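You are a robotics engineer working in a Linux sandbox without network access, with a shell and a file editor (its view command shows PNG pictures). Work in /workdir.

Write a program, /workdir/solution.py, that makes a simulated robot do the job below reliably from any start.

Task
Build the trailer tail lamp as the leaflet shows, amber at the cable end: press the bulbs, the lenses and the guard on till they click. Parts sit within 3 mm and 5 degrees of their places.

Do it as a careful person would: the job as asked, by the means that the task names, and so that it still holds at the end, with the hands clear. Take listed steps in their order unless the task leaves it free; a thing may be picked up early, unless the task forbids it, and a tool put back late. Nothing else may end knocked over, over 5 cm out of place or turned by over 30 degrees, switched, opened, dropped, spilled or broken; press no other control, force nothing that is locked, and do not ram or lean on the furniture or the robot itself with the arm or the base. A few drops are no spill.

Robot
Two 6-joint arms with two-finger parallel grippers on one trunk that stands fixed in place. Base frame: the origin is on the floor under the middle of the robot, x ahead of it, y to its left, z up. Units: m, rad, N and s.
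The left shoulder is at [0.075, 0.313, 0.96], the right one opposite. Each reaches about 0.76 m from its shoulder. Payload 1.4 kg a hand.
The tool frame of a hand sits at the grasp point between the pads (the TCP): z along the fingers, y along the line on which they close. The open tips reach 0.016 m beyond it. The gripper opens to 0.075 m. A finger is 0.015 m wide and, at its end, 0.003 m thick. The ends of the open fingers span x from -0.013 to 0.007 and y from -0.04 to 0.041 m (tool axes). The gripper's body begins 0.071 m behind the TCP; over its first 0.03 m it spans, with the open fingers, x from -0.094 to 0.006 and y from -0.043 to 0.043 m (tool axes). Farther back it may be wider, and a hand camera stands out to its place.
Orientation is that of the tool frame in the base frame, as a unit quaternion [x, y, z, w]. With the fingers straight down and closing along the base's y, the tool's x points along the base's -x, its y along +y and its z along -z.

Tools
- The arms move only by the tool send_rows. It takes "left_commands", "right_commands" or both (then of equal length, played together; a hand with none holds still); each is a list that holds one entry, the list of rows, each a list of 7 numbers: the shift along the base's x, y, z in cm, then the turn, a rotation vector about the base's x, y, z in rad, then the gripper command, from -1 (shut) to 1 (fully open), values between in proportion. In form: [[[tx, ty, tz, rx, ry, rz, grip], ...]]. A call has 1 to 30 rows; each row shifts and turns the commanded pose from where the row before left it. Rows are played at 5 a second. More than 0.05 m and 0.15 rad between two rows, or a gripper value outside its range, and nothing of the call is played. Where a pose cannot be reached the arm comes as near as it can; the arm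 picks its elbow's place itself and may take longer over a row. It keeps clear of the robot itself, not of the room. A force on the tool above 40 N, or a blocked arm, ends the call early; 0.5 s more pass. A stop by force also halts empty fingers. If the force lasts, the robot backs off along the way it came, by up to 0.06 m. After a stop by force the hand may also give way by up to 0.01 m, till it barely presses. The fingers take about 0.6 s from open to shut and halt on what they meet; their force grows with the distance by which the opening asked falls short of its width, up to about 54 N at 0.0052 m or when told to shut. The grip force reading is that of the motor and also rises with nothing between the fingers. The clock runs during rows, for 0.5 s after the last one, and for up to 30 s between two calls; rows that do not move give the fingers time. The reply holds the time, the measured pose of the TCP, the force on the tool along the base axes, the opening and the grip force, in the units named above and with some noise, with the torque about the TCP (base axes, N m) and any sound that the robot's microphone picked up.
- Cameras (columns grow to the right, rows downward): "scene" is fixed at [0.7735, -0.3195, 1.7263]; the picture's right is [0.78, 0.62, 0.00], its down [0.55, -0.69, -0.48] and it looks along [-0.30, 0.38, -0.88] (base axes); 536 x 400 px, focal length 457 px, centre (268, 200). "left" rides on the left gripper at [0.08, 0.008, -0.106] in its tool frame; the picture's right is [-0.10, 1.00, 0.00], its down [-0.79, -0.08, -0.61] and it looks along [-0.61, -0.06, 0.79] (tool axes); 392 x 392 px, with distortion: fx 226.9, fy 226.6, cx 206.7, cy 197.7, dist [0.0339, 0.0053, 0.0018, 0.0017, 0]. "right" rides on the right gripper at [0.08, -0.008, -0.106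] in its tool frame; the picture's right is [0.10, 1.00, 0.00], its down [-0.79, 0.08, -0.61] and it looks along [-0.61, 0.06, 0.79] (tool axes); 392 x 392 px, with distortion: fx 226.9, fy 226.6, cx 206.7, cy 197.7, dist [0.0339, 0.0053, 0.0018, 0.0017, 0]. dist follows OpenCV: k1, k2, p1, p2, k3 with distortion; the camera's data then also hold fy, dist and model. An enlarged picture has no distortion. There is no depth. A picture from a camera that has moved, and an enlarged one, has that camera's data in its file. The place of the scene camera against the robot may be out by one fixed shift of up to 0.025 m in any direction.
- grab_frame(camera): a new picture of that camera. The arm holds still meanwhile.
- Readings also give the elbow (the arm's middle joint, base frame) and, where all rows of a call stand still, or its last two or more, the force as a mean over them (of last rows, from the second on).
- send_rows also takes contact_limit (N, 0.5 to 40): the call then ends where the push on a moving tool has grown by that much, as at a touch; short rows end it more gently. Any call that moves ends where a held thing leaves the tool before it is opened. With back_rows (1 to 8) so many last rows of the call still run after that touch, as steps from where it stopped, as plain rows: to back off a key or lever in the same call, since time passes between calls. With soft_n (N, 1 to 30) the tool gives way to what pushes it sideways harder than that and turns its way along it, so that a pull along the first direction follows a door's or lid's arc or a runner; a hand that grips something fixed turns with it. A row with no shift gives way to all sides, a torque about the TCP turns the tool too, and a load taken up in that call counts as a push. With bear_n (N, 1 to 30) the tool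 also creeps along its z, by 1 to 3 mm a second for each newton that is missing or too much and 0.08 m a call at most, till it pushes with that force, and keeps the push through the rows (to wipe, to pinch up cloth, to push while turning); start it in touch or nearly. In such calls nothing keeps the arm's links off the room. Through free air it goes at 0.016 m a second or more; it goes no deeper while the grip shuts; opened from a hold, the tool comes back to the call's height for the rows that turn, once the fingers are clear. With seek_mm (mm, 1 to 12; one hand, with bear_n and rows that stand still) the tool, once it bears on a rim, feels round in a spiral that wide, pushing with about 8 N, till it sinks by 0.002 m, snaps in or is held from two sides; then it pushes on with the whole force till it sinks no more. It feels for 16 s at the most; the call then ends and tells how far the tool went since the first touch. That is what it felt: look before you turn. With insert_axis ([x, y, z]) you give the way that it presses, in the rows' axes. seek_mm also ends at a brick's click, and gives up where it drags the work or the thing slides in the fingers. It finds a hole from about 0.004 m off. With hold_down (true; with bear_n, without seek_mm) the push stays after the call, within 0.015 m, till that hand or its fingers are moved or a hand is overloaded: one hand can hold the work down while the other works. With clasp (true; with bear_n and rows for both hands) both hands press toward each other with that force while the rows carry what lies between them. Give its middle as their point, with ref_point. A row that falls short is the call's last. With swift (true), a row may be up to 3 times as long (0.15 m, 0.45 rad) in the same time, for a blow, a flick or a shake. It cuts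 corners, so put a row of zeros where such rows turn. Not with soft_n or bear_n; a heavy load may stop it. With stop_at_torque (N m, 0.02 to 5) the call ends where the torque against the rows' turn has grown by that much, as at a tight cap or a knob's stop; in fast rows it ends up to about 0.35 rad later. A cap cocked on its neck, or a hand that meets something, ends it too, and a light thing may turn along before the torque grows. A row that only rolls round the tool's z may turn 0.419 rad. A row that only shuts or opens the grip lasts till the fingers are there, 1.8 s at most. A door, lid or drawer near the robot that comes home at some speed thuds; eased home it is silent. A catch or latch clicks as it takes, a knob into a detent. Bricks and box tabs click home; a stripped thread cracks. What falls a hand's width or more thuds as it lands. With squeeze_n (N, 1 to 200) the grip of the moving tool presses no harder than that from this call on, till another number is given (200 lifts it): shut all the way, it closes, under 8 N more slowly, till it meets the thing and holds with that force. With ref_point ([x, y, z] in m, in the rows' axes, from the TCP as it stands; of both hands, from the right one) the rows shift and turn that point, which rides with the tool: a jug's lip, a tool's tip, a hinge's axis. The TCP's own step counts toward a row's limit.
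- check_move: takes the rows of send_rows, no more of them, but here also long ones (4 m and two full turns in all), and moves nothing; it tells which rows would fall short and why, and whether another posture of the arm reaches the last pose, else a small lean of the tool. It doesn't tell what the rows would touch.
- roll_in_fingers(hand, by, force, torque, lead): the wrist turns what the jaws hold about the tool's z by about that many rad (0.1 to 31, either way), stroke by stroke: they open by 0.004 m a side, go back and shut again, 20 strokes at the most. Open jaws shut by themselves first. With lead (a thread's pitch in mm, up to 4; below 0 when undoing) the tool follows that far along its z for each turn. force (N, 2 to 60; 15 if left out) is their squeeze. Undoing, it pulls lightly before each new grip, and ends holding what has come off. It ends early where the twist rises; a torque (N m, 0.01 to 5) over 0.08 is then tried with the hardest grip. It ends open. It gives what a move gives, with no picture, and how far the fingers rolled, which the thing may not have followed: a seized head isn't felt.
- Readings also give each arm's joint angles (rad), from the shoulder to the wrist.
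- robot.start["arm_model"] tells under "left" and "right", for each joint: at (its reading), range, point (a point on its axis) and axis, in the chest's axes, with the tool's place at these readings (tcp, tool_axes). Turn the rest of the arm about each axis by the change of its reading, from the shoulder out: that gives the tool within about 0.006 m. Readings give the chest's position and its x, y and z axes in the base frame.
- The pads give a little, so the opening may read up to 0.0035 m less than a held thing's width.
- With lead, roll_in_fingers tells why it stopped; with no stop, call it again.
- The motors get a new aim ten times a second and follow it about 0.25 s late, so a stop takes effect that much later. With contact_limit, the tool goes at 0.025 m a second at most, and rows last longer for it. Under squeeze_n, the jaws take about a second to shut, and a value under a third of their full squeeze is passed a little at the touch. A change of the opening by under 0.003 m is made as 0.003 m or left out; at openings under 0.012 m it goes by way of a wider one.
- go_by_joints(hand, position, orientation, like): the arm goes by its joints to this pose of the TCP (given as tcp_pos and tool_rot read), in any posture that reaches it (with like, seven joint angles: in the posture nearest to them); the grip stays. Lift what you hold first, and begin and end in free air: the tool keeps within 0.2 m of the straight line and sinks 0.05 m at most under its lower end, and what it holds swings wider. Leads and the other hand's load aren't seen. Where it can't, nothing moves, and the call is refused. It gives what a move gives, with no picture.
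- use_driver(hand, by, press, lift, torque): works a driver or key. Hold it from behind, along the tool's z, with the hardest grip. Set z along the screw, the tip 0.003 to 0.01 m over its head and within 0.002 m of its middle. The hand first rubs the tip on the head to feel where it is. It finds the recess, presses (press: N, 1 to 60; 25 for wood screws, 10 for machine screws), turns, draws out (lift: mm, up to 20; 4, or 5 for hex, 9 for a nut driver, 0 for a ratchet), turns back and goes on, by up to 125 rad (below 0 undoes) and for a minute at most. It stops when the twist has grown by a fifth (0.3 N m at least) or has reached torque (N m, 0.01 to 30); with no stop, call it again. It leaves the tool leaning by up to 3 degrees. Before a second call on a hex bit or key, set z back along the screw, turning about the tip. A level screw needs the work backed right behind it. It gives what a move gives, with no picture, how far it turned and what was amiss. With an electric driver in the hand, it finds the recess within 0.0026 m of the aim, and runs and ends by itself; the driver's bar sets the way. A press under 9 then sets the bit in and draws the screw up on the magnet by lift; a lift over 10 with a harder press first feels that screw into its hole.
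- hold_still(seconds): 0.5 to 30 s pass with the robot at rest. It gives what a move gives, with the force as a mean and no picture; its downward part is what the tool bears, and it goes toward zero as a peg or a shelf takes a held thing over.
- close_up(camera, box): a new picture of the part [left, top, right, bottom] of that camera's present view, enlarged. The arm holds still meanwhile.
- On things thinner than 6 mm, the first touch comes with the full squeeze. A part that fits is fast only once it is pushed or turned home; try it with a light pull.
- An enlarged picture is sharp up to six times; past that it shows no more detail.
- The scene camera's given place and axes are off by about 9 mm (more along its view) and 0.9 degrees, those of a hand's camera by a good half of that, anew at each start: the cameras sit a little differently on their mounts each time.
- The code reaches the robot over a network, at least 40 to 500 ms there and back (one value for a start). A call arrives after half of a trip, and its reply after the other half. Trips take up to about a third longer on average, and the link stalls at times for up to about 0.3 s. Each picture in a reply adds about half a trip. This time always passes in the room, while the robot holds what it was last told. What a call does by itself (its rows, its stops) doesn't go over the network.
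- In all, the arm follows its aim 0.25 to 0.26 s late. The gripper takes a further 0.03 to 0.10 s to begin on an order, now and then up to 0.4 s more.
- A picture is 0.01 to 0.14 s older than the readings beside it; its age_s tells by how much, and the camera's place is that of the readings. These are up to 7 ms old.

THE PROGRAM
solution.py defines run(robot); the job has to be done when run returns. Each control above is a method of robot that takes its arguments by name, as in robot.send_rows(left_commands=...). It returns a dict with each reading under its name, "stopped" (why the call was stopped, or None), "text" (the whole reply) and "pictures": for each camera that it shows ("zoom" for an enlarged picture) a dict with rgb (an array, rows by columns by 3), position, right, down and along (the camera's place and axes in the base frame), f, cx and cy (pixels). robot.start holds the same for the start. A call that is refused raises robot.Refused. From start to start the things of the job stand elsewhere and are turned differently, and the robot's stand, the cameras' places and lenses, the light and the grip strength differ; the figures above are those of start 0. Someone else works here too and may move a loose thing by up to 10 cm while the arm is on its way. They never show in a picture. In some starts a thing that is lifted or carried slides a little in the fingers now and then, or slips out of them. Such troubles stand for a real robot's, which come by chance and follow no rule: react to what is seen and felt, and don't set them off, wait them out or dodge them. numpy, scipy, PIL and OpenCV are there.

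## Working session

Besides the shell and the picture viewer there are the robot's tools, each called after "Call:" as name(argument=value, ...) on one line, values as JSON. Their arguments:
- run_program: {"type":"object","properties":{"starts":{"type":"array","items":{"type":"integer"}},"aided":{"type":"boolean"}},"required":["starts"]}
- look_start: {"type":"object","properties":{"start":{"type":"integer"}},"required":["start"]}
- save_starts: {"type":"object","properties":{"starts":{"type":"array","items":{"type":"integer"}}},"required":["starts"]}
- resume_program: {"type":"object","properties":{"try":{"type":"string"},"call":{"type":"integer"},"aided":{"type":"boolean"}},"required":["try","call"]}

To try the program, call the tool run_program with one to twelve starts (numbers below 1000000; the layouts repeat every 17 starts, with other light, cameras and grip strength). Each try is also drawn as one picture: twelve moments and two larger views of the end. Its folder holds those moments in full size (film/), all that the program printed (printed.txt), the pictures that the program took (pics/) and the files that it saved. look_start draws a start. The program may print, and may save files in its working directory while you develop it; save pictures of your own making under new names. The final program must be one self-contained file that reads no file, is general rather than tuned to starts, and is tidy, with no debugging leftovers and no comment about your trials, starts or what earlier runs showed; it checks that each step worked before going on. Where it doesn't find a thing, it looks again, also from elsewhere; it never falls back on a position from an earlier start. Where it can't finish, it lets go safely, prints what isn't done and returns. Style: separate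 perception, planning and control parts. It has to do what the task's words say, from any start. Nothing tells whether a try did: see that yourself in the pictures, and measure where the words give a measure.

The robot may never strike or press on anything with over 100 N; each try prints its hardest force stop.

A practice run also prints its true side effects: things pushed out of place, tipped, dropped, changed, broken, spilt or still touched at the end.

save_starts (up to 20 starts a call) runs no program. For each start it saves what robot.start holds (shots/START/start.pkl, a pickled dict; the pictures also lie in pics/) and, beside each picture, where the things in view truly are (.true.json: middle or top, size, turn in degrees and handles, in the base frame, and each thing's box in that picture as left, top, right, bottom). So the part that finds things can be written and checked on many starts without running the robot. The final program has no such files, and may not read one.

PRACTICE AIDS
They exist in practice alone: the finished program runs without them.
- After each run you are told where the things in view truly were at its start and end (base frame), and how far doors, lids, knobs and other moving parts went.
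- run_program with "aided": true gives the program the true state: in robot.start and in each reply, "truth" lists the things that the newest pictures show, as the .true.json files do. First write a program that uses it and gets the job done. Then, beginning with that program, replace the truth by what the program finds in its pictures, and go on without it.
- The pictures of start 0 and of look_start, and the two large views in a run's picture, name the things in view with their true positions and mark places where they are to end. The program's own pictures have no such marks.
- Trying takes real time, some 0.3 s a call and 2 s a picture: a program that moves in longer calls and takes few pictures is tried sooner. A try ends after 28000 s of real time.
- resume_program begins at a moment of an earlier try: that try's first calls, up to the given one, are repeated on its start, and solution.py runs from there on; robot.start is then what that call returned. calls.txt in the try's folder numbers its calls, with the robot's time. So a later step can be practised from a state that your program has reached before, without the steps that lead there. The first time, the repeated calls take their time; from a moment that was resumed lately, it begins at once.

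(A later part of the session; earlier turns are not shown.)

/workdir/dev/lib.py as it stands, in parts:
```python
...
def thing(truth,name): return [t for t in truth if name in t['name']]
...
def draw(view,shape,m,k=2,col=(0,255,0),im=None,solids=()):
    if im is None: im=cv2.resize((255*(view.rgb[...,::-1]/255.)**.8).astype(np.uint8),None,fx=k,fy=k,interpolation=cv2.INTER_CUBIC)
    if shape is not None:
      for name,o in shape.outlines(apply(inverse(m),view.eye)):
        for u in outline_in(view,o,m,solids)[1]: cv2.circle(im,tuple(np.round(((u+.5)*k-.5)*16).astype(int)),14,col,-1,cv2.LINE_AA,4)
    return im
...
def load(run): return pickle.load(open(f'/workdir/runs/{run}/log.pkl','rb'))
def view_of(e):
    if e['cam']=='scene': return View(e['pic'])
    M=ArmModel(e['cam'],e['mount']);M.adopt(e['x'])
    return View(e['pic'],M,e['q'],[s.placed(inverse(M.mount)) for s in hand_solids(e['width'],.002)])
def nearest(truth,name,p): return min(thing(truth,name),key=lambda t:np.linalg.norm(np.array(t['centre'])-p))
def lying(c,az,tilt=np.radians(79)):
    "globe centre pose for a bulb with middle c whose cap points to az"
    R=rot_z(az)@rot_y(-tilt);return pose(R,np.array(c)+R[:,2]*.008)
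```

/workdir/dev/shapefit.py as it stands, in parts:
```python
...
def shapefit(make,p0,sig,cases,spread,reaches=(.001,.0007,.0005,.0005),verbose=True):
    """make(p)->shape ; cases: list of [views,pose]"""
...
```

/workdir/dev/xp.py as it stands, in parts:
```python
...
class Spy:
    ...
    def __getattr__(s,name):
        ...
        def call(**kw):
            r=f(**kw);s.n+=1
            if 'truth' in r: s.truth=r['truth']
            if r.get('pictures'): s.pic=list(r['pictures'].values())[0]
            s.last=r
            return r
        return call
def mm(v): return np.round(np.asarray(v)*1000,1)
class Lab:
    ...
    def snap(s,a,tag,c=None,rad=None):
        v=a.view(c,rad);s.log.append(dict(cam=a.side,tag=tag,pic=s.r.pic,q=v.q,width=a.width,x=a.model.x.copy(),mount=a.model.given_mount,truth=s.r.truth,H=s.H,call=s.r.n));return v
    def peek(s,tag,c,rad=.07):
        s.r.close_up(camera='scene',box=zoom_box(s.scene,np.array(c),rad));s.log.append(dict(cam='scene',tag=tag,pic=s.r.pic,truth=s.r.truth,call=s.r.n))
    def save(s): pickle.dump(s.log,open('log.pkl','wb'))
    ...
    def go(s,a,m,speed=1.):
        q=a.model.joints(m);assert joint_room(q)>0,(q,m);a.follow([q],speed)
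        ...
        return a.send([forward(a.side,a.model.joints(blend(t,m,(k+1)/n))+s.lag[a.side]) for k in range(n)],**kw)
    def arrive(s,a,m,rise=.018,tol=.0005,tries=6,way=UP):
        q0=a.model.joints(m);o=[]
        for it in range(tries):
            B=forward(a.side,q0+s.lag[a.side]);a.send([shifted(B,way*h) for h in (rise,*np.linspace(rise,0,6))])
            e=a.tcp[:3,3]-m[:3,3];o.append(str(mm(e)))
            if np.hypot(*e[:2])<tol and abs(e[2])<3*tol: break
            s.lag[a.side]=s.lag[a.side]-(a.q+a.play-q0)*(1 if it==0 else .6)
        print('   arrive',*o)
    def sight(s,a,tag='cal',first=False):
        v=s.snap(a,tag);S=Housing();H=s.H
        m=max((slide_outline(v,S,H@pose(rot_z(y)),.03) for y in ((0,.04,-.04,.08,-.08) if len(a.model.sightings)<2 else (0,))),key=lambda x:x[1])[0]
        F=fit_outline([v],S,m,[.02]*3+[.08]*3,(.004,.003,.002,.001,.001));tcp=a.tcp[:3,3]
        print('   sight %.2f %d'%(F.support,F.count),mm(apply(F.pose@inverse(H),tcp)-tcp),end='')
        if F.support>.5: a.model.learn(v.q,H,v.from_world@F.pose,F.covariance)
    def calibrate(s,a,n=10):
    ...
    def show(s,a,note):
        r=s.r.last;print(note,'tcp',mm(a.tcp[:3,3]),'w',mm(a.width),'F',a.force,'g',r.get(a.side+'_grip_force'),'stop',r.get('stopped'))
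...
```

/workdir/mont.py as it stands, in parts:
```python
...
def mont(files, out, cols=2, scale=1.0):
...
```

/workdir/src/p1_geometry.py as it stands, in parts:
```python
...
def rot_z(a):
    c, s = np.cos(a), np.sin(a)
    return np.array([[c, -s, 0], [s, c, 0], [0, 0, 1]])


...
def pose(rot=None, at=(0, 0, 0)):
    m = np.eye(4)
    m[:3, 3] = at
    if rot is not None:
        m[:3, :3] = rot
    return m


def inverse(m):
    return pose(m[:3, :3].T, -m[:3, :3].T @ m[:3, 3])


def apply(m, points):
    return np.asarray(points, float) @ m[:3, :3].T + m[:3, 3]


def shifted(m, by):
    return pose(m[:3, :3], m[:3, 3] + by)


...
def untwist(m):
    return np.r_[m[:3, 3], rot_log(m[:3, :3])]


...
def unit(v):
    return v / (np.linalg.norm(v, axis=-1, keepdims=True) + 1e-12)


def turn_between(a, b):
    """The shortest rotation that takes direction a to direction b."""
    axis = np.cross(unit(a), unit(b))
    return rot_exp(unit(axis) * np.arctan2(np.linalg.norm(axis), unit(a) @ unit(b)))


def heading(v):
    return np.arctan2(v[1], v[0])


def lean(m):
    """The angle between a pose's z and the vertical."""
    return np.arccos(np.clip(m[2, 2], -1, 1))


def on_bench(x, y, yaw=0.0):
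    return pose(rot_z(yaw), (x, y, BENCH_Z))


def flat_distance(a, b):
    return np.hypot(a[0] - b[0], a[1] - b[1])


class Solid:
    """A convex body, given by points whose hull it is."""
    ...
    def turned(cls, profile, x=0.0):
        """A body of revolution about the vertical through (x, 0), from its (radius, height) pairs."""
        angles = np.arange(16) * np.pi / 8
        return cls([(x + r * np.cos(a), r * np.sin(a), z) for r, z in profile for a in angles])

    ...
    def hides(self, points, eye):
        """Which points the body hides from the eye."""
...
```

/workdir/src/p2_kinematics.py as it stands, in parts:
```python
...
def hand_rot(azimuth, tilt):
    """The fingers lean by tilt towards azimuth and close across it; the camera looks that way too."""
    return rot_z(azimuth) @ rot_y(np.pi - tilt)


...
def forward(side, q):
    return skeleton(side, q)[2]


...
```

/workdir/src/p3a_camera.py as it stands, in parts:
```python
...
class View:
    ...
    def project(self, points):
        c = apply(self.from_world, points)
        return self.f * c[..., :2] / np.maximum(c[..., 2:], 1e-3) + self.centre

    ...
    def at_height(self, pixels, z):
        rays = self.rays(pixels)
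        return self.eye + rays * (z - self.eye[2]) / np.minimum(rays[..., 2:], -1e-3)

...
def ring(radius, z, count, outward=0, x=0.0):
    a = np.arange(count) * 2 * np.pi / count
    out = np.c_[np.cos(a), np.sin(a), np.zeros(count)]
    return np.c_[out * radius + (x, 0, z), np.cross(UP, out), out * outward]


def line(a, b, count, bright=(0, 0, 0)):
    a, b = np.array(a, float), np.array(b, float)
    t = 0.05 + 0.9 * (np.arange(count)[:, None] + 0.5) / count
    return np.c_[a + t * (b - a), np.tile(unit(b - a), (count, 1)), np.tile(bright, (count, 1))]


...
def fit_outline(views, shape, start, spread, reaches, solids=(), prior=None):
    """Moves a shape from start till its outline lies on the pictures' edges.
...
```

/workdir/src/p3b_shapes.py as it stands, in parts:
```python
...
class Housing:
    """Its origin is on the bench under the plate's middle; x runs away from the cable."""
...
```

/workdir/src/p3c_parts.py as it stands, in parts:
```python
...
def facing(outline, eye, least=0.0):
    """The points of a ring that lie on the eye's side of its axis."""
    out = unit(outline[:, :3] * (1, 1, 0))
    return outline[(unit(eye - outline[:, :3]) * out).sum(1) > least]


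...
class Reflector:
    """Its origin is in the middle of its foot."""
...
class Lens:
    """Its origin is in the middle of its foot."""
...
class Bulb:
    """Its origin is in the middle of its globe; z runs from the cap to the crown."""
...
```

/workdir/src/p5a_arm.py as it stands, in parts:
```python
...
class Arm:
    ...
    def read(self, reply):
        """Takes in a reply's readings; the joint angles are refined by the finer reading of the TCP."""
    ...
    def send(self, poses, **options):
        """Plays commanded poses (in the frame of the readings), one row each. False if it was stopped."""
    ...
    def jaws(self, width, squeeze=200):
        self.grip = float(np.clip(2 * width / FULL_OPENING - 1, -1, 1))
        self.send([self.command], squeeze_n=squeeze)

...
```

View /workdir/v/a.png

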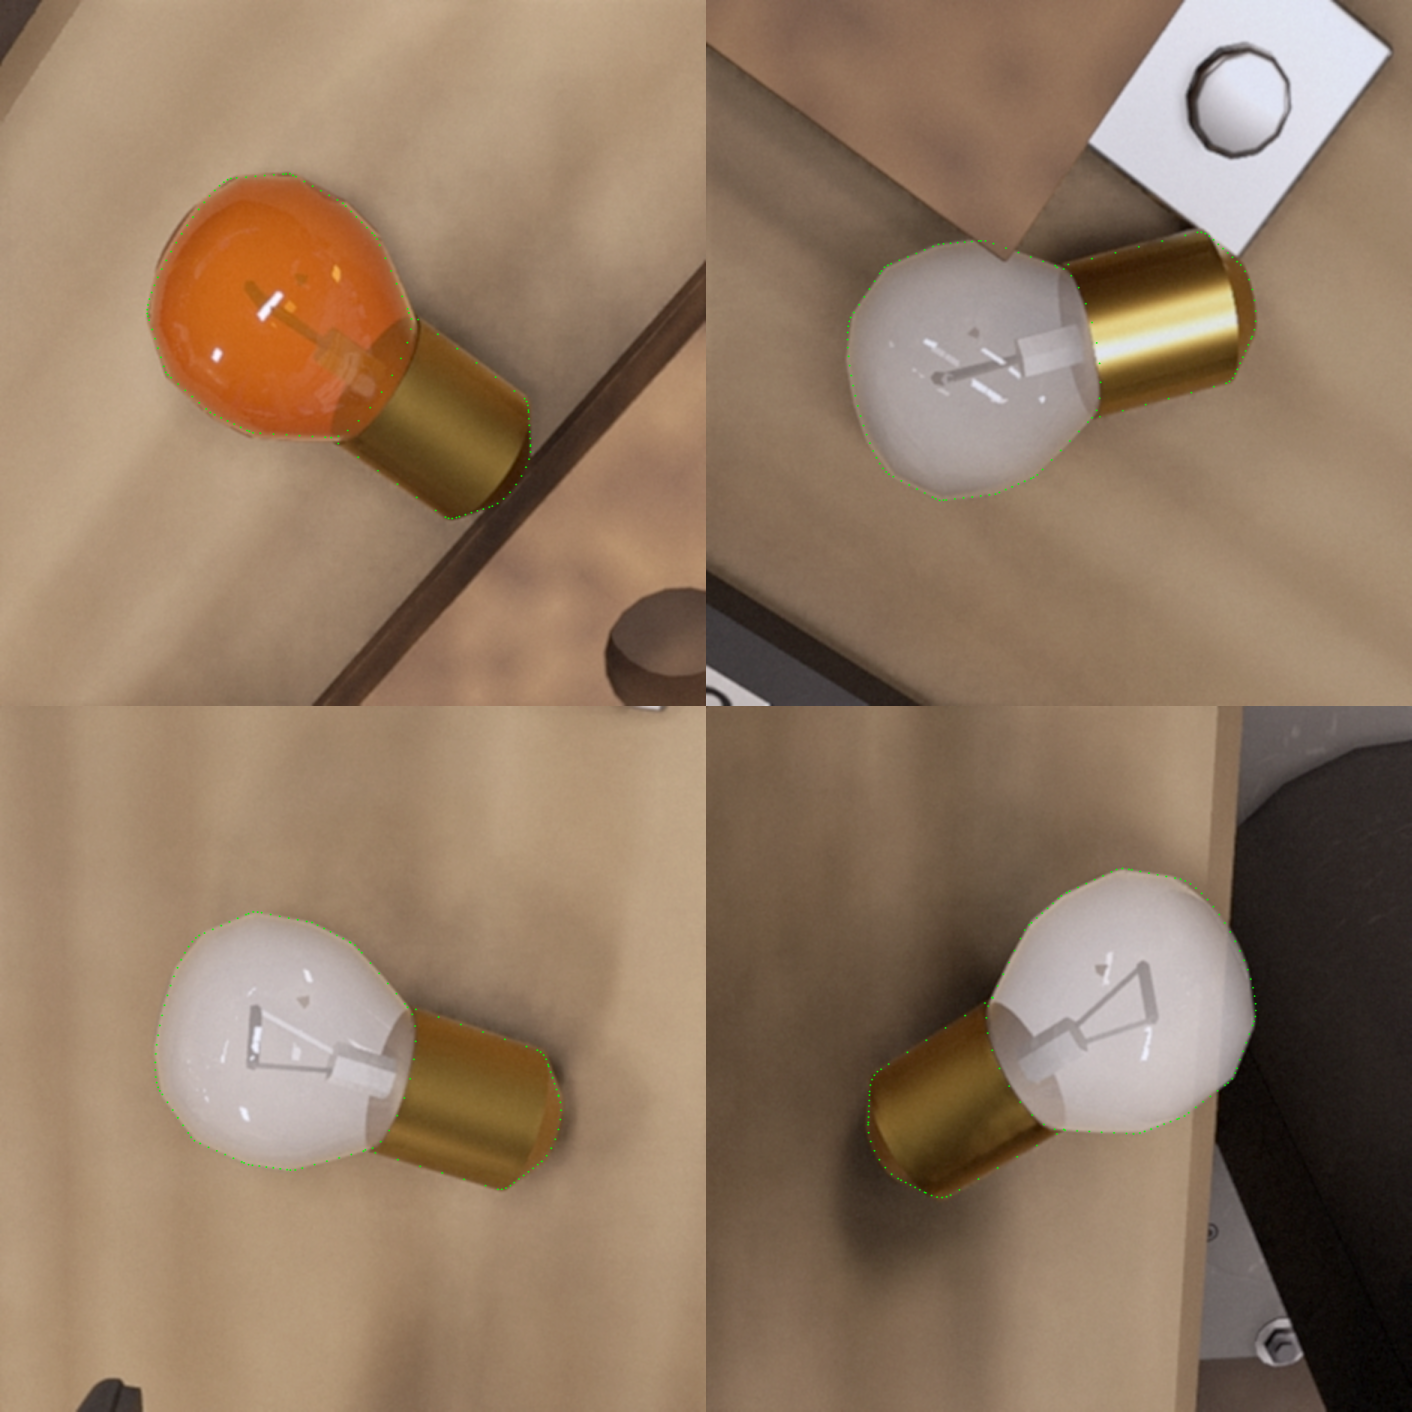

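```bash
cd /workdir && cat > dev/t10.py <<'E'
from shapefit import *
L=load('007_start1');ims=[];cases=[]
def hull_outline(profile,eye,step=.0012):
    a=np.arange(48)*np.pi/24;P=np.concatenate([np.c_[r*np.cos(a),r*np.sin(a),z+0*a] for r,z in profile])
    c=P-eye;w=unit(P.mean(0)-eye);u=unit(np.cross(w,[.3,.5,.8]));fl=np.c_[c@u,c@np.cross(w,u)]/(c@w)[:,None]
    h=ConvexHull(fl).vertices;h=np.r_[h,h[0]];way=np.r_[0,np.cumsum(np.linalg.norm(np.diff(fl[h],axis=0),axis=1))]*np.linalg.norm(eye)
    mk=np.arange(step/2,way[-1],step);at=lambda s:np.array([np.interp(s,way,col) for col in P[h].T]).T
    pts=at(mk);return np.c_[pts,unit(at(mk+1e-4)-at(mk-1e-4)),0*pts]
def make(p):
    p=p/1000
    class B(Bulb):
        def outlines(s,eye):
            CAP=[(p[10],-.028),(p[0],p[1]),(p[0],p[2])];GLOBE=[(p[0],p[2]),(p[3],p[4]),(.012,p[5]),(p[6],p[7]),(p[8],p[9]),(p[11],.012)]
            g=hull_outline(GLOBE,eye,.0008);c=hull_outline(CAP,eye,.0008)
            return [("colour",np.r_[g[g[:,2]>p[2]+.0008],c[c[:,2]<p[2]-.001],facing(ring(p[0],p[2],24),eye,.3)])]
    return B()
for i,az in ((38,2),(40,134),(42,-14),(44,32)):
    v=view_of(L[i]);t=nearest(L[i]['truth'],'bulb',v.at_height(v.size/2,.75));S=Bulb()
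    F=fit_outline([v],S,lying(t['centre'],np.radians(az)),[.004]*3+[.1,.001,.001],(.003,.002,.001,.0007));cases.append([[v],F.pose])
p0=np.array([7.3,-25.5,-11.5,11.2,-4.5,0,11,5,7.5,9.5,4.5,1])
p=shapefit(make,p0,1,cases,np.array([.004]*3+[.1,.001,.001]),(.001,.0007,.0005,.0004,.0004,.0003))
for c in cases: print(np.degrees(lean(c[1])),c[1][:3,3]);ims.append(draw(c[0][0],make(p),c[1],3))
mont(ims[1:3],'/workdir/v/a.png',2,.6)
def make(p):
    p=p/1000
    class B(Lens):
        def outlines(s,eye):
            return [("colour",np.r_[hull_outline([(.028,0),(.028,p[0]),(p[1],p[2]),(p[3],p[4]),(p[5],.046)],eye,.002),ring(p[5],.046,32)])]
    return B()
cases=[]
for r,i in (('007_start1',26),('004_start9',12),('004_start9',11),('004_start0',11),('004_start0',12),('004_start1',11),('004_start1',12)):
    e=load(r)[i];v=view_of(e);t=nearest(e['truth'],'lens',v.at_height(v.size/2,.77));m=pose(at=np.array(t['centre'])-UP*.023)
    m=max((fit_outline([v],Lens(),shifted(m,(dx,dy,0)),[.01]*3+[.01,.01,.001],(.006,.004,.003,.002,.001)) for dx in(-.02,-.01,0,.01,.02) for dy in (-.02,-.01,0,.01,.02)),key=lambda F:F.support*(F.count>50));print(m.support)
    if m.support>.75: cases.append([[v],m.pose])
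p=shapefit(make,np.array([28,27,36,23.5,42,18.]),2,cases,np.array([.01]*3+[.01,.01,.001]),(.001,.001,.0007,.0005))
def make(p):
    p=p/1000
    class B(Reflector):
        def outlines(s,eye):
            hole=ring(p[1],p[2],24);through = hole[:, :3] + (eye - hole[:, :3]) * (.022-p[2]) / eye[2]
            return [("colour",np.r_[ring(.023,.022,48),ring(p[0],.022,48),facing(ring(.023,0,48),eye),hole[np.hypot(*through.T[:2])<.02]])]
    return B()
e=L[12];v=view_of(e);t=nearest(e['truth'],'refl',v.at_height(v.size/2,.77));m=pose(at=np.array(t['centre'])-UP*.011)
cases=[[[v],fit_outline([v],Reflector(),m,[.01]*3+[.01,.01,.001],(.004,.003,.002,.001)).pose]]
p=shapefit(make,np.array([21.2,12,0]),1,cases,np.array([.01]*3+[.01,.01,.001]),(.001,.0007,.0005));print(cases[0][1])
E
export OMP_NUM_THREADS=1; cd dev && time python3 t10.py
```

```text
[  7.26 -24.9  -10.78  11.4   -3.28   0.84  11.31   6.05   8.09  10.27   3.58   4.01] 2.4297348537919805
[  7.26 -24.9  -10.77  11.44  -3.2    0.93  11.28   6.25   8.04  10.3    3.57   4.07] 0.9465889054812449
[  7.26 -24.89 -10.78  11.44  -3.18   0.94  11.26   6.3    8.02  10.31   3.56   4.08] 0.920029412789831
[  7.25 -24.88 -10.77  11.44  -3.18   0.96  11.25   6.3    8.01  10.32   3.55   4.07] 0.899600901920578
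[  7.25 -24.88 -10.77  11.43  -3.18   0.95  11.25   6.3    8.01  10.32   3.54   4.07] 0.8982507020701063
[  7.25 -24.86 -10.76  11.43  -3.18   1.01  11.25   6.31   8.01  10.31   3.52   4.06] 0.876534807261514
78.96004447358189 [ 0.2133 -0.31    0.748 ]
78.90047374790025 [ 0.2982 -0.1707  0.7512]
79.15968139871258 [ 0.2453 -0.4414  0.752 ]
78.92200332207813 [ 0.1941 -0.2204  0.7517]
0.8596491228070176
0.18604651162790697
0.06153846153846154
0.8558558558558559
0.7407407407407407
0.7788461538461539
0.9285714285714286
[27.93 27.   34.37 23.81 40.26 17.95] 1.407938307467481
[29.58 26.9  34.35 23.76 40.15 17.9 ] 0.8483744783004152
[29.59 26.83 34.48 23.79 40.15 17.89] 0.7588482869475035
[29.63 26.89 34.39 23.82 40.15 17.89] 0.6546230050573231
[21.1  11.51  0.79] 0.729728111467708
[21.1  11.31  1.39] 0.7356249666629489
[21.1  11.31  1.38] 0.7301487010474601
[[ 0.9999 -0.0001 -0.014   0.3895]
 [-0.0001  0.9999 -0.0149  0.0247]
 [ 0.014   0.0149  0.9998  0.7433]
 [ 0.      0.      0.      1.    ]]
real	0m16.021s
user	0m15.714s
sys	0m0.277s
```

View /workdir/v/a.png

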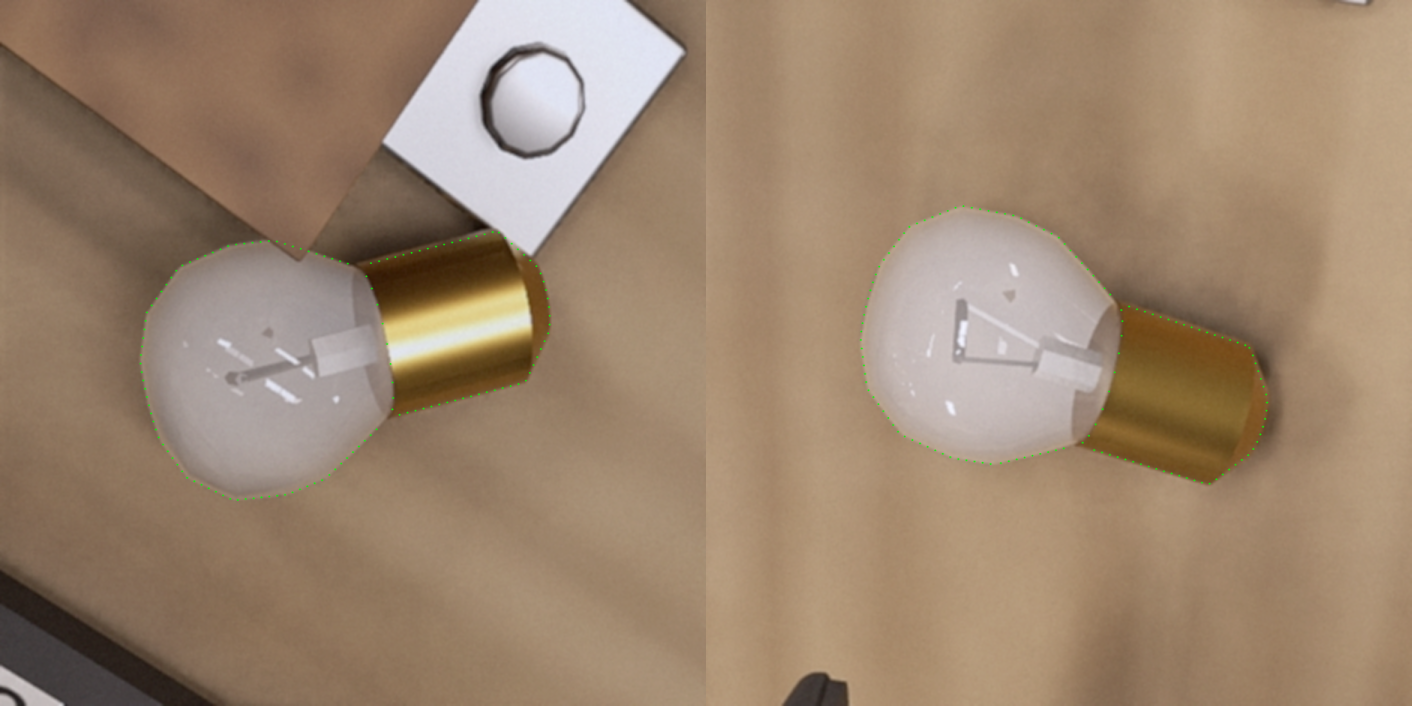

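```bash
cd /workdir && cat > src/p3c_parts.py <<'E'

def silhouette(profile, eye, step):
    """The outline, as seen from the eye, of a convex body of revolution given by (radius, height) pairs."""
    points = np.concatenate([ring(r, z, 48)[:, :3] for r, z in profile])
    along = unit(points.mean(0) - eye)
    right = unit(np.cross(along, np.eye(3)[np.abs(along).argmin()]))
    local = (points - eye) @ np.array([right, np.cross(along, right), along]).T
    flat = local[:, :2] / local[:, 2:] * local[:, 2].mean()
    corners = ConvexHull(flat).vertices
    corners = np.r_[corners, corners[0]]
    way = np.r_[0, np.cumsum(np.linalg.norm(np.diff(flat[corners], axis=0), axis=1))]
    marks = np.arange(step / 2, way[-1], step)
    here, ahead = (np.array([np.interp(s, way, column) for column in points[corners].T]).T for s in (marks, marks + 1e-4))
    return np.c_[here, unit(ahead - here), 0 * here]


def facing(outline, eye, least=0.0):
    """The points of a ring that lie on the eye's side of its axis."""
    out = unit(outline[:, :3] * (1, 1, 0))
    return outline[(unit(eye - outline[:, :3]) * out).sum(1) > least]


def unhidden(outline, solids, eye):
    for solid in solids:
        outline = outline[~solid.hides(outline[:, :3], eye)]
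    return outline


class Reflector:
    """Its origin is in the middle of its foot."""
    RADIUS, HEIGHT = 0.023, 0.022
    contrast = 0.02
    solids = [Solid.turned([(RADIUS, 0), (RADIUS, HEIGHT)])]

    def outlines(self, eye):
        hole = ring(0.0114, 0.001, 24)
        through = hole[:, :3] + (eye - hole[:, :3]) * self.HEIGHT / max(eye[2], 0.03)
        return [("colour", np.r_[ring(self.RADIUS, self.HEIGHT, 48), ring(0.0211, self.HEIGHT, 48),
                                 facing(ring(self.RADIUS, 0, 32), eye), hole[np.hypot(*through.T[:2]) < 0.02]])]


class Lens:
    """Its origin is in the middle of its foot."""
    RADIUS, HEIGHT = 0.028, 0.046
    PROFILE = [(0.028, 0), (0.028, 0.0296), (0.0269, 0.0344), (0.0238, 0.0402), (0.0179, 0.046)]
    contrast = 0.02
    solids = [Solid.turned(PROFILE)]

    def outlines(self, eye):
        return [("colour", np.r_[silhouette(self.PROFILE, eye, 0.002), ring(*self.PROFILE[-1], 32)])]


class Bulb:
    """Its origin is in the middle of its globe; z runs from the cap to the crown."""
    RADIUS, FOOT, NECK = 0.012, -0.028, -0.0108
    CAP = [(0.0035, FOOT), (0.00725, -0.0249), (0.00725, NECK)]
    GLOBE = [(0.00725, NECK), (0.0114, -0.0032), (0.012, 0.001), (0.0112, 0.0063), (0.008, 0.0103), (0.004, 0.012)]
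    contrast = 0.02
    solids = [Solid.turned(CAP), Solid.turned(GLOBE)]

    def outlines(self, eye):
        globe, cap = silhouette(self.GLOBE, eye, 0.001), silhouette(self.CAP, eye, 0.0008)
        cap = np.r_[cap[cap[:, 2] < self.NECK - 0.001], facing(ring(*self.CAP[-1], 32), eye, 0.3)]
        return [("colour", np.r_[unhidden(globe[globe[:, 2] > self.NECK + 0.001], self.solids[:1], eye),
                                 unhidden(cap, self.solids[1:], eye)])]
E
cat > dev/t11.py <<'E'
from shapefit import *
L=load('007_start1');ims=[]
def rect(v,m,xs,ys,z,k=4000):
    X,Y=np.meshgrid(np.arange(*xs,1/k),np.arange(*ys,1/k));px=v.project(apply(m,np.stack([X,Y,z+0*X],-1))).astype(np.float32)
    im=cv2.remap(v.rgb[...,::-1].copy(),px[...,0],px[...,1],cv2.INTER_CUBIC);im=(255*(im/255.)**.7).astype(np.uint8)
    for x in np.arange(np.ceil(xs[0]*200),xs[1]*200)/200: cv2.line(im,(int((x-xs[0])*k),0),(int((x-xs[0])*k),8 if round(x*200)%2 else 16),(0,255,0));
    for y in np.arange(np.ceil(ys[0]*200),ys[1]*200)/200: cv2.line(im,(0,int((y-ys[0])*k)),(8 if round(y*200)%2 else 16,int((y-ys[0])*k)),(0,255,0))
    return im
t=thing(L[45]['truth'],'guard')[0];G=on_bench(*t['centre'][:2],np.radians(t['yaw']))
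for i in (46,48,50): ims.append(rect(view_of(L[i]),G,(-.04,.04),(-.04,.04),.062,8000))
v=view_of(L[22]);F=fit_outline([v],Housing(),L[22]['H'],[.004]*3+[.01]*3,(.003,.002,.001,.0007));ims.append(rect(v,F.pose,(-.17,-.09),(-.04,.04),.032,8000))
for r,i in (('004_start9',6),('004_start0',6),('004_start1',8),('004_start0',1)): ims.append(cv2.resize(load(r)[i]['pic']['rgb'][...,::-1],None,fx=1.2,fy=1.2))
mont(ims,'/workdir/v/a.png',4,.8)
E
export OMP_NUM_THREADS=1; cd dev && time python3 t11.py
```

```text
real	0m0.808s
user	0m0.604s
sys	0m0.181s
```

View /workdir/v/a.png

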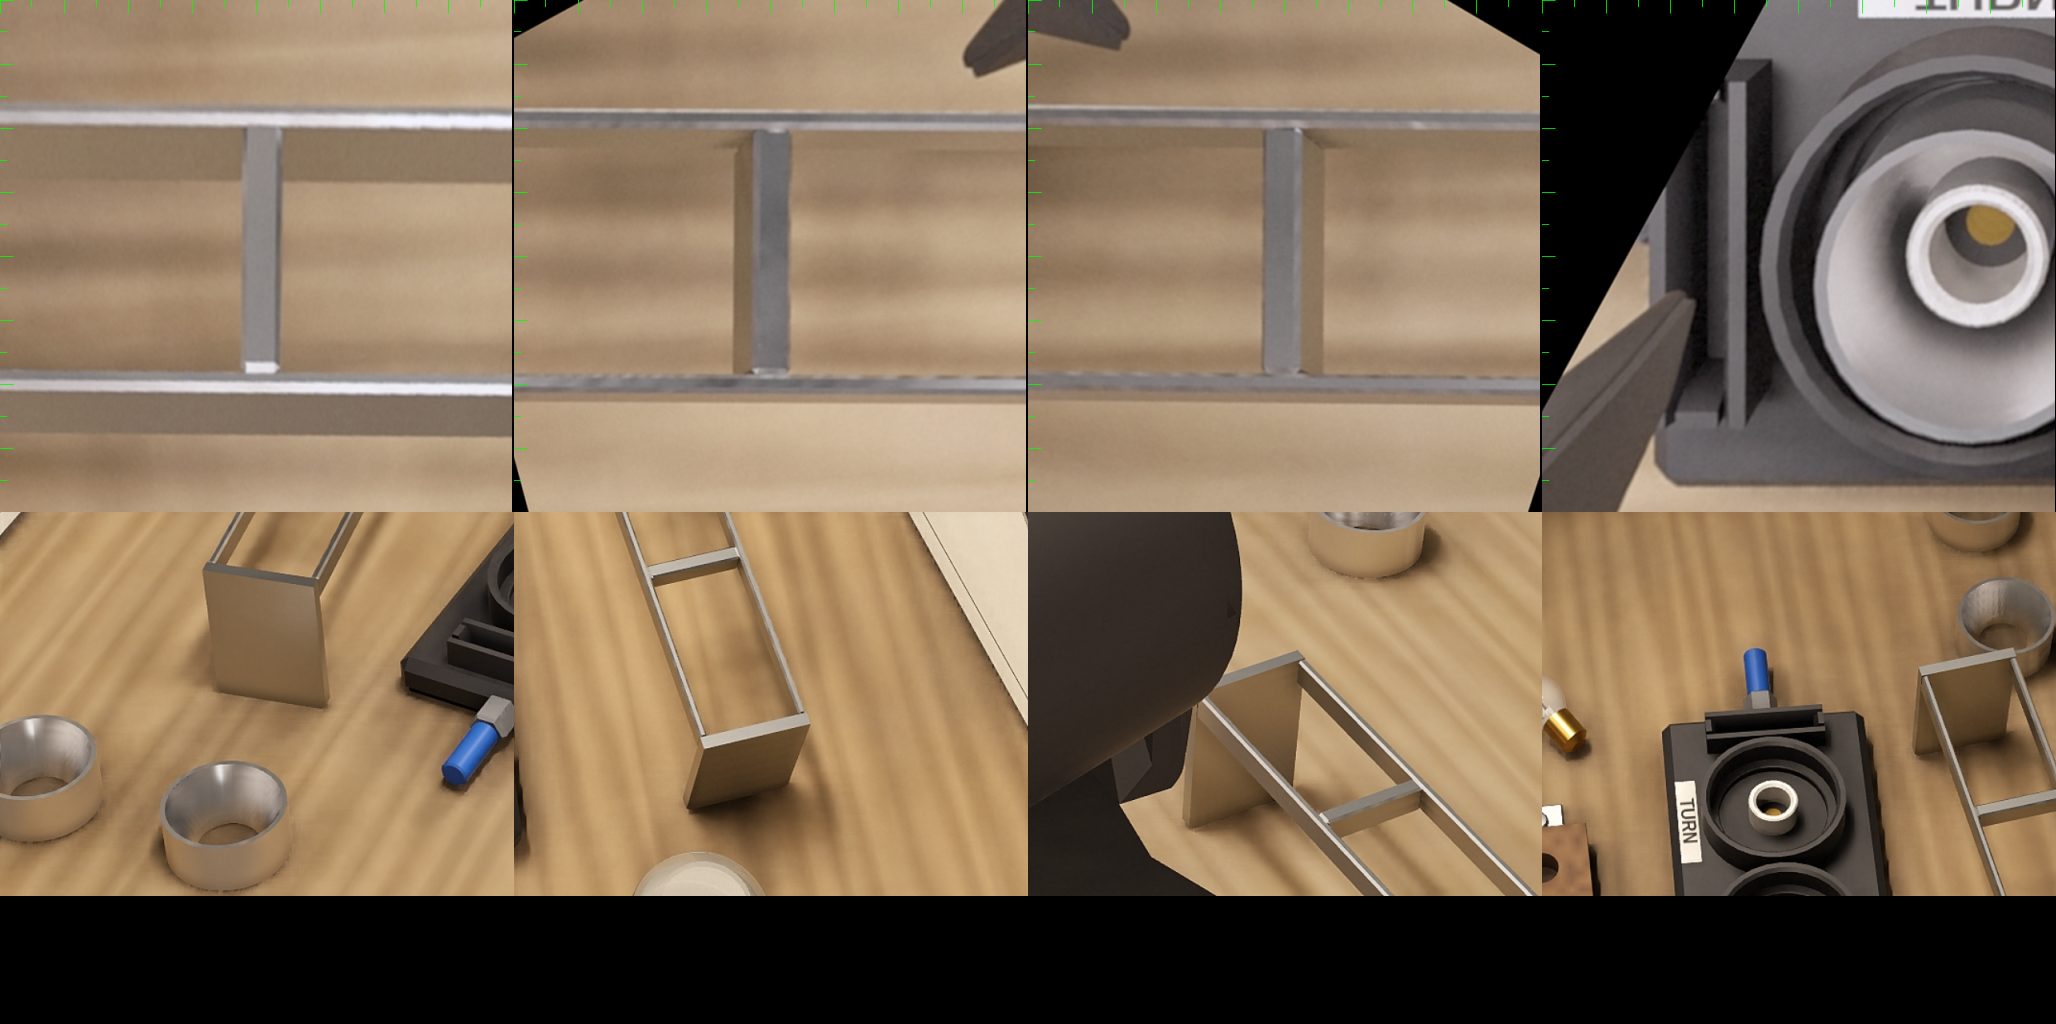

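```bash
cd /workdir && cat >> src/p3c_parts.py <<'E'


class Guard:
    """Its origin is on the bench under its middle; x runs along it."""
    HEIGHT, END = 0.062, 0.146
    contrast = 0.02
    solids = ([Solid.box((x - 0.0025, x + 0.0025), (-0.022, 0.022), (0, 0.062)) for x in (-0.146, 0.146)]
              + [Solid.box((-0.146, 0.146), (s * 0.019, s * 0.022), (0.052, 0.062)) for s in (-1, 1)]
              + [Solid.box((x - 0.003, x + 0.003), (-0.019, 0.019), (0.052, 0.062)) for x in (-0.068, 0, 0.068)])

    def outlines(self, eye):
        top = self.HEIGHT - 0.0003
        edges = [line((-0.143, y, top), (0.143, y, top), 36) for y in (-0.022, -0.019, 0.019, 0.022)]
        edges += [line((x + dx, -0.019, top), (x + dx, 0.019, top), 8) for x in (-0.068, 0, 0.068) for dx in (-0.003, 0.003)]
        for x in (-self.END, self.END):
            near = x + 0.0025 * np.sign(eye[0] - x)
            edges += [line((x + dx, -0.022, top), (x + dx, 0.022, top), 8) for dx in (-0.0025, 0.0025)]
            edges += [line((near, y, 0), (near, y, 0.052), 6) for y in (-0.022, 0.022)]
            edges.append(line((near, -0.022, 0), (near, 0.022, 0), 6))
        return [("colour", unhidden(np.concatenate(edges), self.solids, eye))]
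E
python3 - <<'E'
s=open('/workdir/dev/xp.py').read()
s=s.replace("            s.last=r\n","""            s.last=r
            odd=[l[:200] for l in r['text'].splitlines() if not l.startswith(('left_','right_','chest','time_s','truth','right joints allow','left joints allow')) and l.strip()]
            if odd and name not in('grab_frame','close_up'): print('      TEXT',s.n,odd[:5],[k for k in r if not k.startswith(('left_','right_','chest')) and k not in('time_s','text','stopped','pictures','truth')])
""")
s=s.replace("        print('   arrive',*o)\n","        print('   arrive',*o)\n        if relax: a.send([shifted(a.command,UP*relax)]);print('   relaxed',mm(a.tcp[:3,3]-m[:3,3]))\n").replace("tries=6,way=UP)","tries=6,way=UP,relax=0)")
open('/workdir/dev/xp.py','w').write(s)
E
cat > solution.py <<'E'
import sys;sys.path.insert(0,'/workdir/dev')
from xp import *
def up(L,a,z=.9): L.go(a,shifted(a.tcp,UP*max(0,z-a.tcp[2,3])))
def rel(L,name,p,note):
    t=L.near(name,p);print('  ',note,t and (mm(apply(inverse(L.H),t['centre'])),t['tilt']))
def see_bulb(L,a,c):
    v=L.snap(a,'b_prez',c,.035)
    F=max((fit_outline([v],Bulb(),lying(np.array(c)+d,az),[.004]*3+[.2,.01,.001],(.004,.003,.002,.001,.0007)) for az in np.arange(12)*np.pi/6 for d in([0,0,0],)),key=lambda F:F.support)
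    print('   bulb',F.support,mm(apply(F.pose,[0,0,-.008])-c),np.degrees(heading(-F.pose[:3,2])));return F.pose
def grab(L,a,m,B,S,width,squeeze,tag):
    a.jaws(width);L.line(a,shifted(m,UP*.02));L.arrive(a,m,tol=.001,tries=3,relax=.004);L.snap(a,tag+'_at',B[:3,3],.04);a.jaws(0,squeeze);L.show(a,'closed')
    G=inverse(m)@B
    L.line(a,shifted(m,UP*.03),.005);L.line(a,shifted(m,UP*.1));return held(L,a,G,S,tag)
def held(L,a,G,S,tag):
    v=L.snap(a,tag+'_held',(a.tcp@G)[:3,3],.04 if isinstance(S,Bulb) else .2)
    F=fit_outline([v],S,a.tcp@G,[.003]*3+[.1,.1,.001 if isinstance(S,Bulb) else .05],(.004,.003,.002,.001,.0007));G2=inverse(a.tcp)@F.pose
    print('   held',F.support,mm(untwist(inverse(G)@G2)),'sd',mm(np.sqrt(np.diag(F.covariance))));return G2
def down(L,a,m,n,tag,name,seat):
    for k in range(n):
        a.send([shifted(a.command,-UP*.003)]);print('     down',mm(a.tcp[:3,3]-m[:3,3]),a.force,mm(a.width))
        if a.force[2]>24: break
    L.snap(a,tag+'_down',seat,.05);rel(L,name,seat,'down');L.peek(tag+'_s',seat)
def poke(L,a,P,R,tag,name):
    up(L,a,.88);a.jaws(0);m=pose(R,P-R@[0,0,.016]);L.go(a,shifted(m,UP*.04));L.arrive(a,shifted(m,UP*.006),tol=.001,tries=3)
    for k in range(8):
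        a.send([shifted(a.command,-UP*.006)]);print('     poke',mm(a.tcp[:3,3]-m[:3,3]),a.force)
        if a.force[2]>27: break
    L.snap(a,tag+'_poke');L.peek(tag+'_s',P);L.line(a,shifted(m,UP*.06),.008);L.snap(a,tag+'_afterz',P,.06);rel(L,name,P,'poked')
def touch(L,a,m,n):
    up(L,a,.92);L.go(a,shifted(m,UP*.05));L.line(a,m)
    for k in range(n):
        a.send([shifted(a.command,-UP*.004)]);print('     touch tcp z',mm(a.tcp[2,3]-.74),'cam z',mm((a.tcp@a.model.mount)[2,3]-.74),a.force)
        if a.force[2]>12: break
    L.peek('touch',a.tcp[:3,3],.15);L.line(a,shifted(m,UP*.05))
def run(robot):
  L=Lab(robot);a=L.arms['right']
  try:
    L.calibrate(a);H=L.H;S=Bulb()
    near=lambda n,p:min(thing(L.t0,n),key=lambda t:flat_distance(t['centre'],p))
    for (p,spot,az2,tp,well,az3) in (((.252,-.443),(.28,-.06),1.7,-.55,-.034,.5),((.221,-.308),(.38,-.06),.5,.85,.034,-1.5)):
        c=np.array(near('bulb',p)['centre']);up(L,a);L.go(a,pose(hand_rot(L.out(a,c)+.4,0),c+[.02,0,.08]));B=see_bulb(L,a,c)
        az=heading(-B[:3,2]);R=hand_rot(az,0);m=pose(R,B[:3,3]-R@[0,0,.009]);L.go(a,shifted(m,UP*.06));G=grab(L,a,m,B,S,.04,10,'b')
        if tp<0: az2=2.75
        R=hand_rot(az2,0);m=pose(R,[*spot,m[2,3]+.0005]);L.go(a,shifted(m,UP*.1));L.line(a,shifted(m,UP*.02));L.arrive(a,m,tol=.002,tries=2);a.jaws(.04);L.line(a,shifted(m,UP*.07),.007)
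        L.snap(a,'b_laid');c=np.array(L.near('bulb',m[:3,3])['centre']);print('   laid',mm(c-apply(m@G,[0,0,-.008])));B=see_bulb(L,a,c)
        az=heading(-B[:3,2])+(np.pi if tp<0 else 0);R=hand_rot(az,tp);m=pose(R,B[:3,3]-R@[0,0,.006]);up(L,a,.88);L.go(a,shifted(m,UP*.08));G=grab(L,a,m,B,S,.04,20,'b')
        seat=apply(H,[well,0,.048]);R=hand_rot(az3,tp-np.sign(tp)*np.radians(79));R=turn_between(R@G[:3,2],UP)@R;m=pose(R,seat-R@G[:3,3])
        up(L,a,.9);L.go(a,shifted(m,UP*.09));L.line(a,shifted(m,UP*.03));L.sight(a,'b_hover');G=held(L,a,G,S,'bh');R=turn_between(R@G[:3,2],UP)@R;m=pose(R,seat-R@G[:3,3])
        L.arrive(a,shifted(m,UP*.015));L.snap(a,'b_hoverz',seat,.05);rel(L,'bulb',seat,'hover');L.peek('b_s',seat)
        down(L,a,m,11,'b','bulb',seat)
        a.send([forward(a.side,a.q+L.lag[a.side])]);a.jaws(.034);L.line(a,shifted(a.tcp,UP*.06),.006);L.snap(a,'b_afterz',seat,.05);rel(L,'bulb',seat,'after')
        poke(L,a,seat+UP*.012,hand_rot(0,0),'b','bulb')
    t=thing(L.t0,'guard')[0];B=on_bench(*t['centre'][:2],np.radians(t['yaw']));R=hand_rot(np.radians(t['yaw']-90),.15);m=pose(R,apply(B,[0,0,.057])-R@[0,0,.009])
    up(L,a);L.go(a,shifted(m,UP*.08));G=grab(L,a,m,B,Guard(),.03,200,'g')
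    seat=H@pose(rot_z(np.pi),[0,0,.02]);m=seat@inverse(G);L.go(a,shifted(m,UP*.08));L.line(a,shifted(m,UP*.035));L.sight(a,'g_hover');G=held(L,a,G,Guard(),'gh');m=seat@inverse(G)
    L.arrive(a,shifted(m,UP*.015));L.snap(a,'g_hover');rel(L,'guard',seat[:3,3],'hover');L.peek('g_s',apply(H,[.146,0,.03]))
    down(L,a,m,16,'g','guard',apply(H,[.146,0,.03]));a.send([forward(a.side,a.q+L.lag[a.side])]);a.jaws(.03);L.line(a,shifted(a.tcp,UP*.06),.006)
    for x in(-.146,.146): poke(L,a,apply(H,[x,0,.082]),hand_rot(0,0),'g','guard')
    touch(L,a,pose(hand_rot(1.,1.15),[.40,.19,.80]),16)
    touch(L,a,pose(hand_rot(1.,-.85),[.27,-.05,.80]),16)
  finally: L.save()
E
```

```text
(no output)
```

Call:
run_program(starts=[1], aided=true)

```text
start 1: the program crashed; ended at 217 s after 128 calls; force stops 0; side effects: none; picture: runs/008_start1/film.png
truly, at the start (base frame, m): tail lamp housing middle [0.38, -0.26, 0.757], turned -90.0 degrees; reflector middle [0.611, -0.034, 0.751], turned -84.0 degrees; reflector middle [0.495, 0.183, 0.751], turned 17.0 degrees; reflector middle [0.385, 0.023, 0.751], turned -139.0 degrees; reflector middle [0.546, 0.043, 0.751], turned -126.0 degrees; amber bulb middle [0.221, -0.308, 0.75], turned 55.0 degrees; amber lens middle [0.269, -0.526, 0.763], turned 44.0 degrees; clear bulb middle [0.292, -0.164, 0.75], turned -170.0 degrees; red lens middle [0.394, -0.639, 0.763], turned 19.0 degrees; clear bulb middle [0.252, -0.443, 0.75], turned -70.0 degrees; red lens middle [0.405, -0.537, 0.763], turned 84.0 degrees; clear bulb middle [0.199, -0.215, 0.75], turned 89.0 degrees; white lens middle [0.533, -0.516, 0.763], turned -148.0 degrees; stone guard middle [0.501, -0.304, 0.771], turned 94.0 degrees; end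 cover middle [0.385, 0.655, 0.755], turned -90.0 degrees; leaflet middle [0.729, -0.353, 0.873], turned -95.0 degrees
truly, at the end (base frame, m): tail lamp housing middle [0.389, -0.26, 0.757], turned -92.0 degrees; reflector middle [0.611, -0.034, 0.751], turned -84.0 degrees; reflector middle [0.495, 0.183, 0.751], turned 17.0 degrees; reflector middle [0.385, 0.023, 0.751], turned -139.0 degrees; reflector middle [0.546, 0.043, 0.751], turned -126.0 degrees; amber bulb middle [0.222, -0.319, 0.75], turned -67.0 degrees; amber lens middle [0.269, -0.526, 0.763], turned 44.0 degrees; clear bulb middle [0.292, -0.164, 0.75], turned -170.0 degrees; red lens middle [0.394, -0.639, 0.763], turned 19.0 degrees; clear bulb middle [0.271, -0.066, 0.75], turned -149.0 degrees; red lens middle [0.405, -0.537, 0.763], turned 84.0 degrees; clear bulb middle [0.199, -0.215, 0.75], turned 89.0 degrees; white lens middle [0.533, -0.516, 0.763], turned -148.0 degrees; stone guard middle [0.501, -0.304, 0.771], turned 94.0 degrees; end cover middle [0.385, 0.655, 0.755], turned -90.0 degrees
XT 108 ["right hand out of reach, approached as far as the arm can: row 4 (row 4: the arm would meet the robot's body; short by 0.005 m and 0.07 rad)"] ['right hand out of reach, approached as far as the arm can', "right joints allow a turn about the tool's z of"]
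      TEXT 112 ["right hand out of reach, approached as far as the arm can: row 4 (row 4: the arm would meet the robot's body; short by 0.004 m and 0.0 rad)"] ['right hand out of reach, approached as far as the arm can', "right joints allow a turn about the tool's z of"]
      TEXT 113 ["right hand out of reach, approached as far as the arm can: row 6 (row 6: the arm would meet the robot's body; short by 0.003 m and 0.0 rad)"] ['right hand out of reach, approached as far as the arm can', "right joints allow a turn about the tool's z of"]
   arrive [5.7 0.7 0.4] [-1.2  1.5 12.2] [-1.3 -0.2 15.8]
   relaxed [-4.2 -0.2 17.1]
closed tcp [ 209.7 -308.7  778.7] w 0.0 F [ 1.68  0.55 -1.61] g 0.1 stop None
      TEXT 118 ["right hand out of reach, approached as far as the arm can: row 1 (row 1: the arm would meet the robot's body; short by 0.004 m and 0.0 rad)"] ['right hand out of reach, approached as far as the arm can', "right joints allow a turn about the tool's z of"]
   held 0.045454545454545456 [-0.3  0.1  0.1 16.1  2.6 -0. ] sd [ 1.7  0.2  1.5 88.2 95.9  1. ]
   arrive [  7.7  -1.7 -10.5] [  6.6  -1.8 -10.3]
   laid [-115.7   -9.9    0.4]
   bulb 0.9850746268656716 [-0.9 -0.3  1.6] 156.15896996328726
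Traceback (most recent call last):
  File "solution.py", line 46, in run
    az=heading(-B[:3,2])+(np.pi if tp<0 else 0);R=hand_rot(az,tp);m=pose(R,B[:3,3]-R@[0,0,.006]);up(L,a,.88);L.go(a,shifted(m,UP*.08));G=grab(L,a,m,B,S,.04,20,'b')
                                                                                                             ~~~~^^^^^^^^^^^^^^^^^^^^^
  File "/workdir/dev/xp.py", line 31, in go
    q=a.model.joints(m);assert joint_room(q)>0,(q,m);a.follow([q],speed)
                               ^^^^^^^^^^^^^^^
AssertionError: (array([ 0.587 ,  0.6149,  1.7256,  1.2702, -0.7054, -2.4365]), array([[ 0.6037, -0.4042, -0.6872,  0.2814],
       [-0.2668, -0.9147,  0.3037, -0.0713],
       [-0.7513,  0.    , -0.66  ,  0.8371],
       [ 0.    ,  0.    ,  0.    ,  1.    ]]))
```

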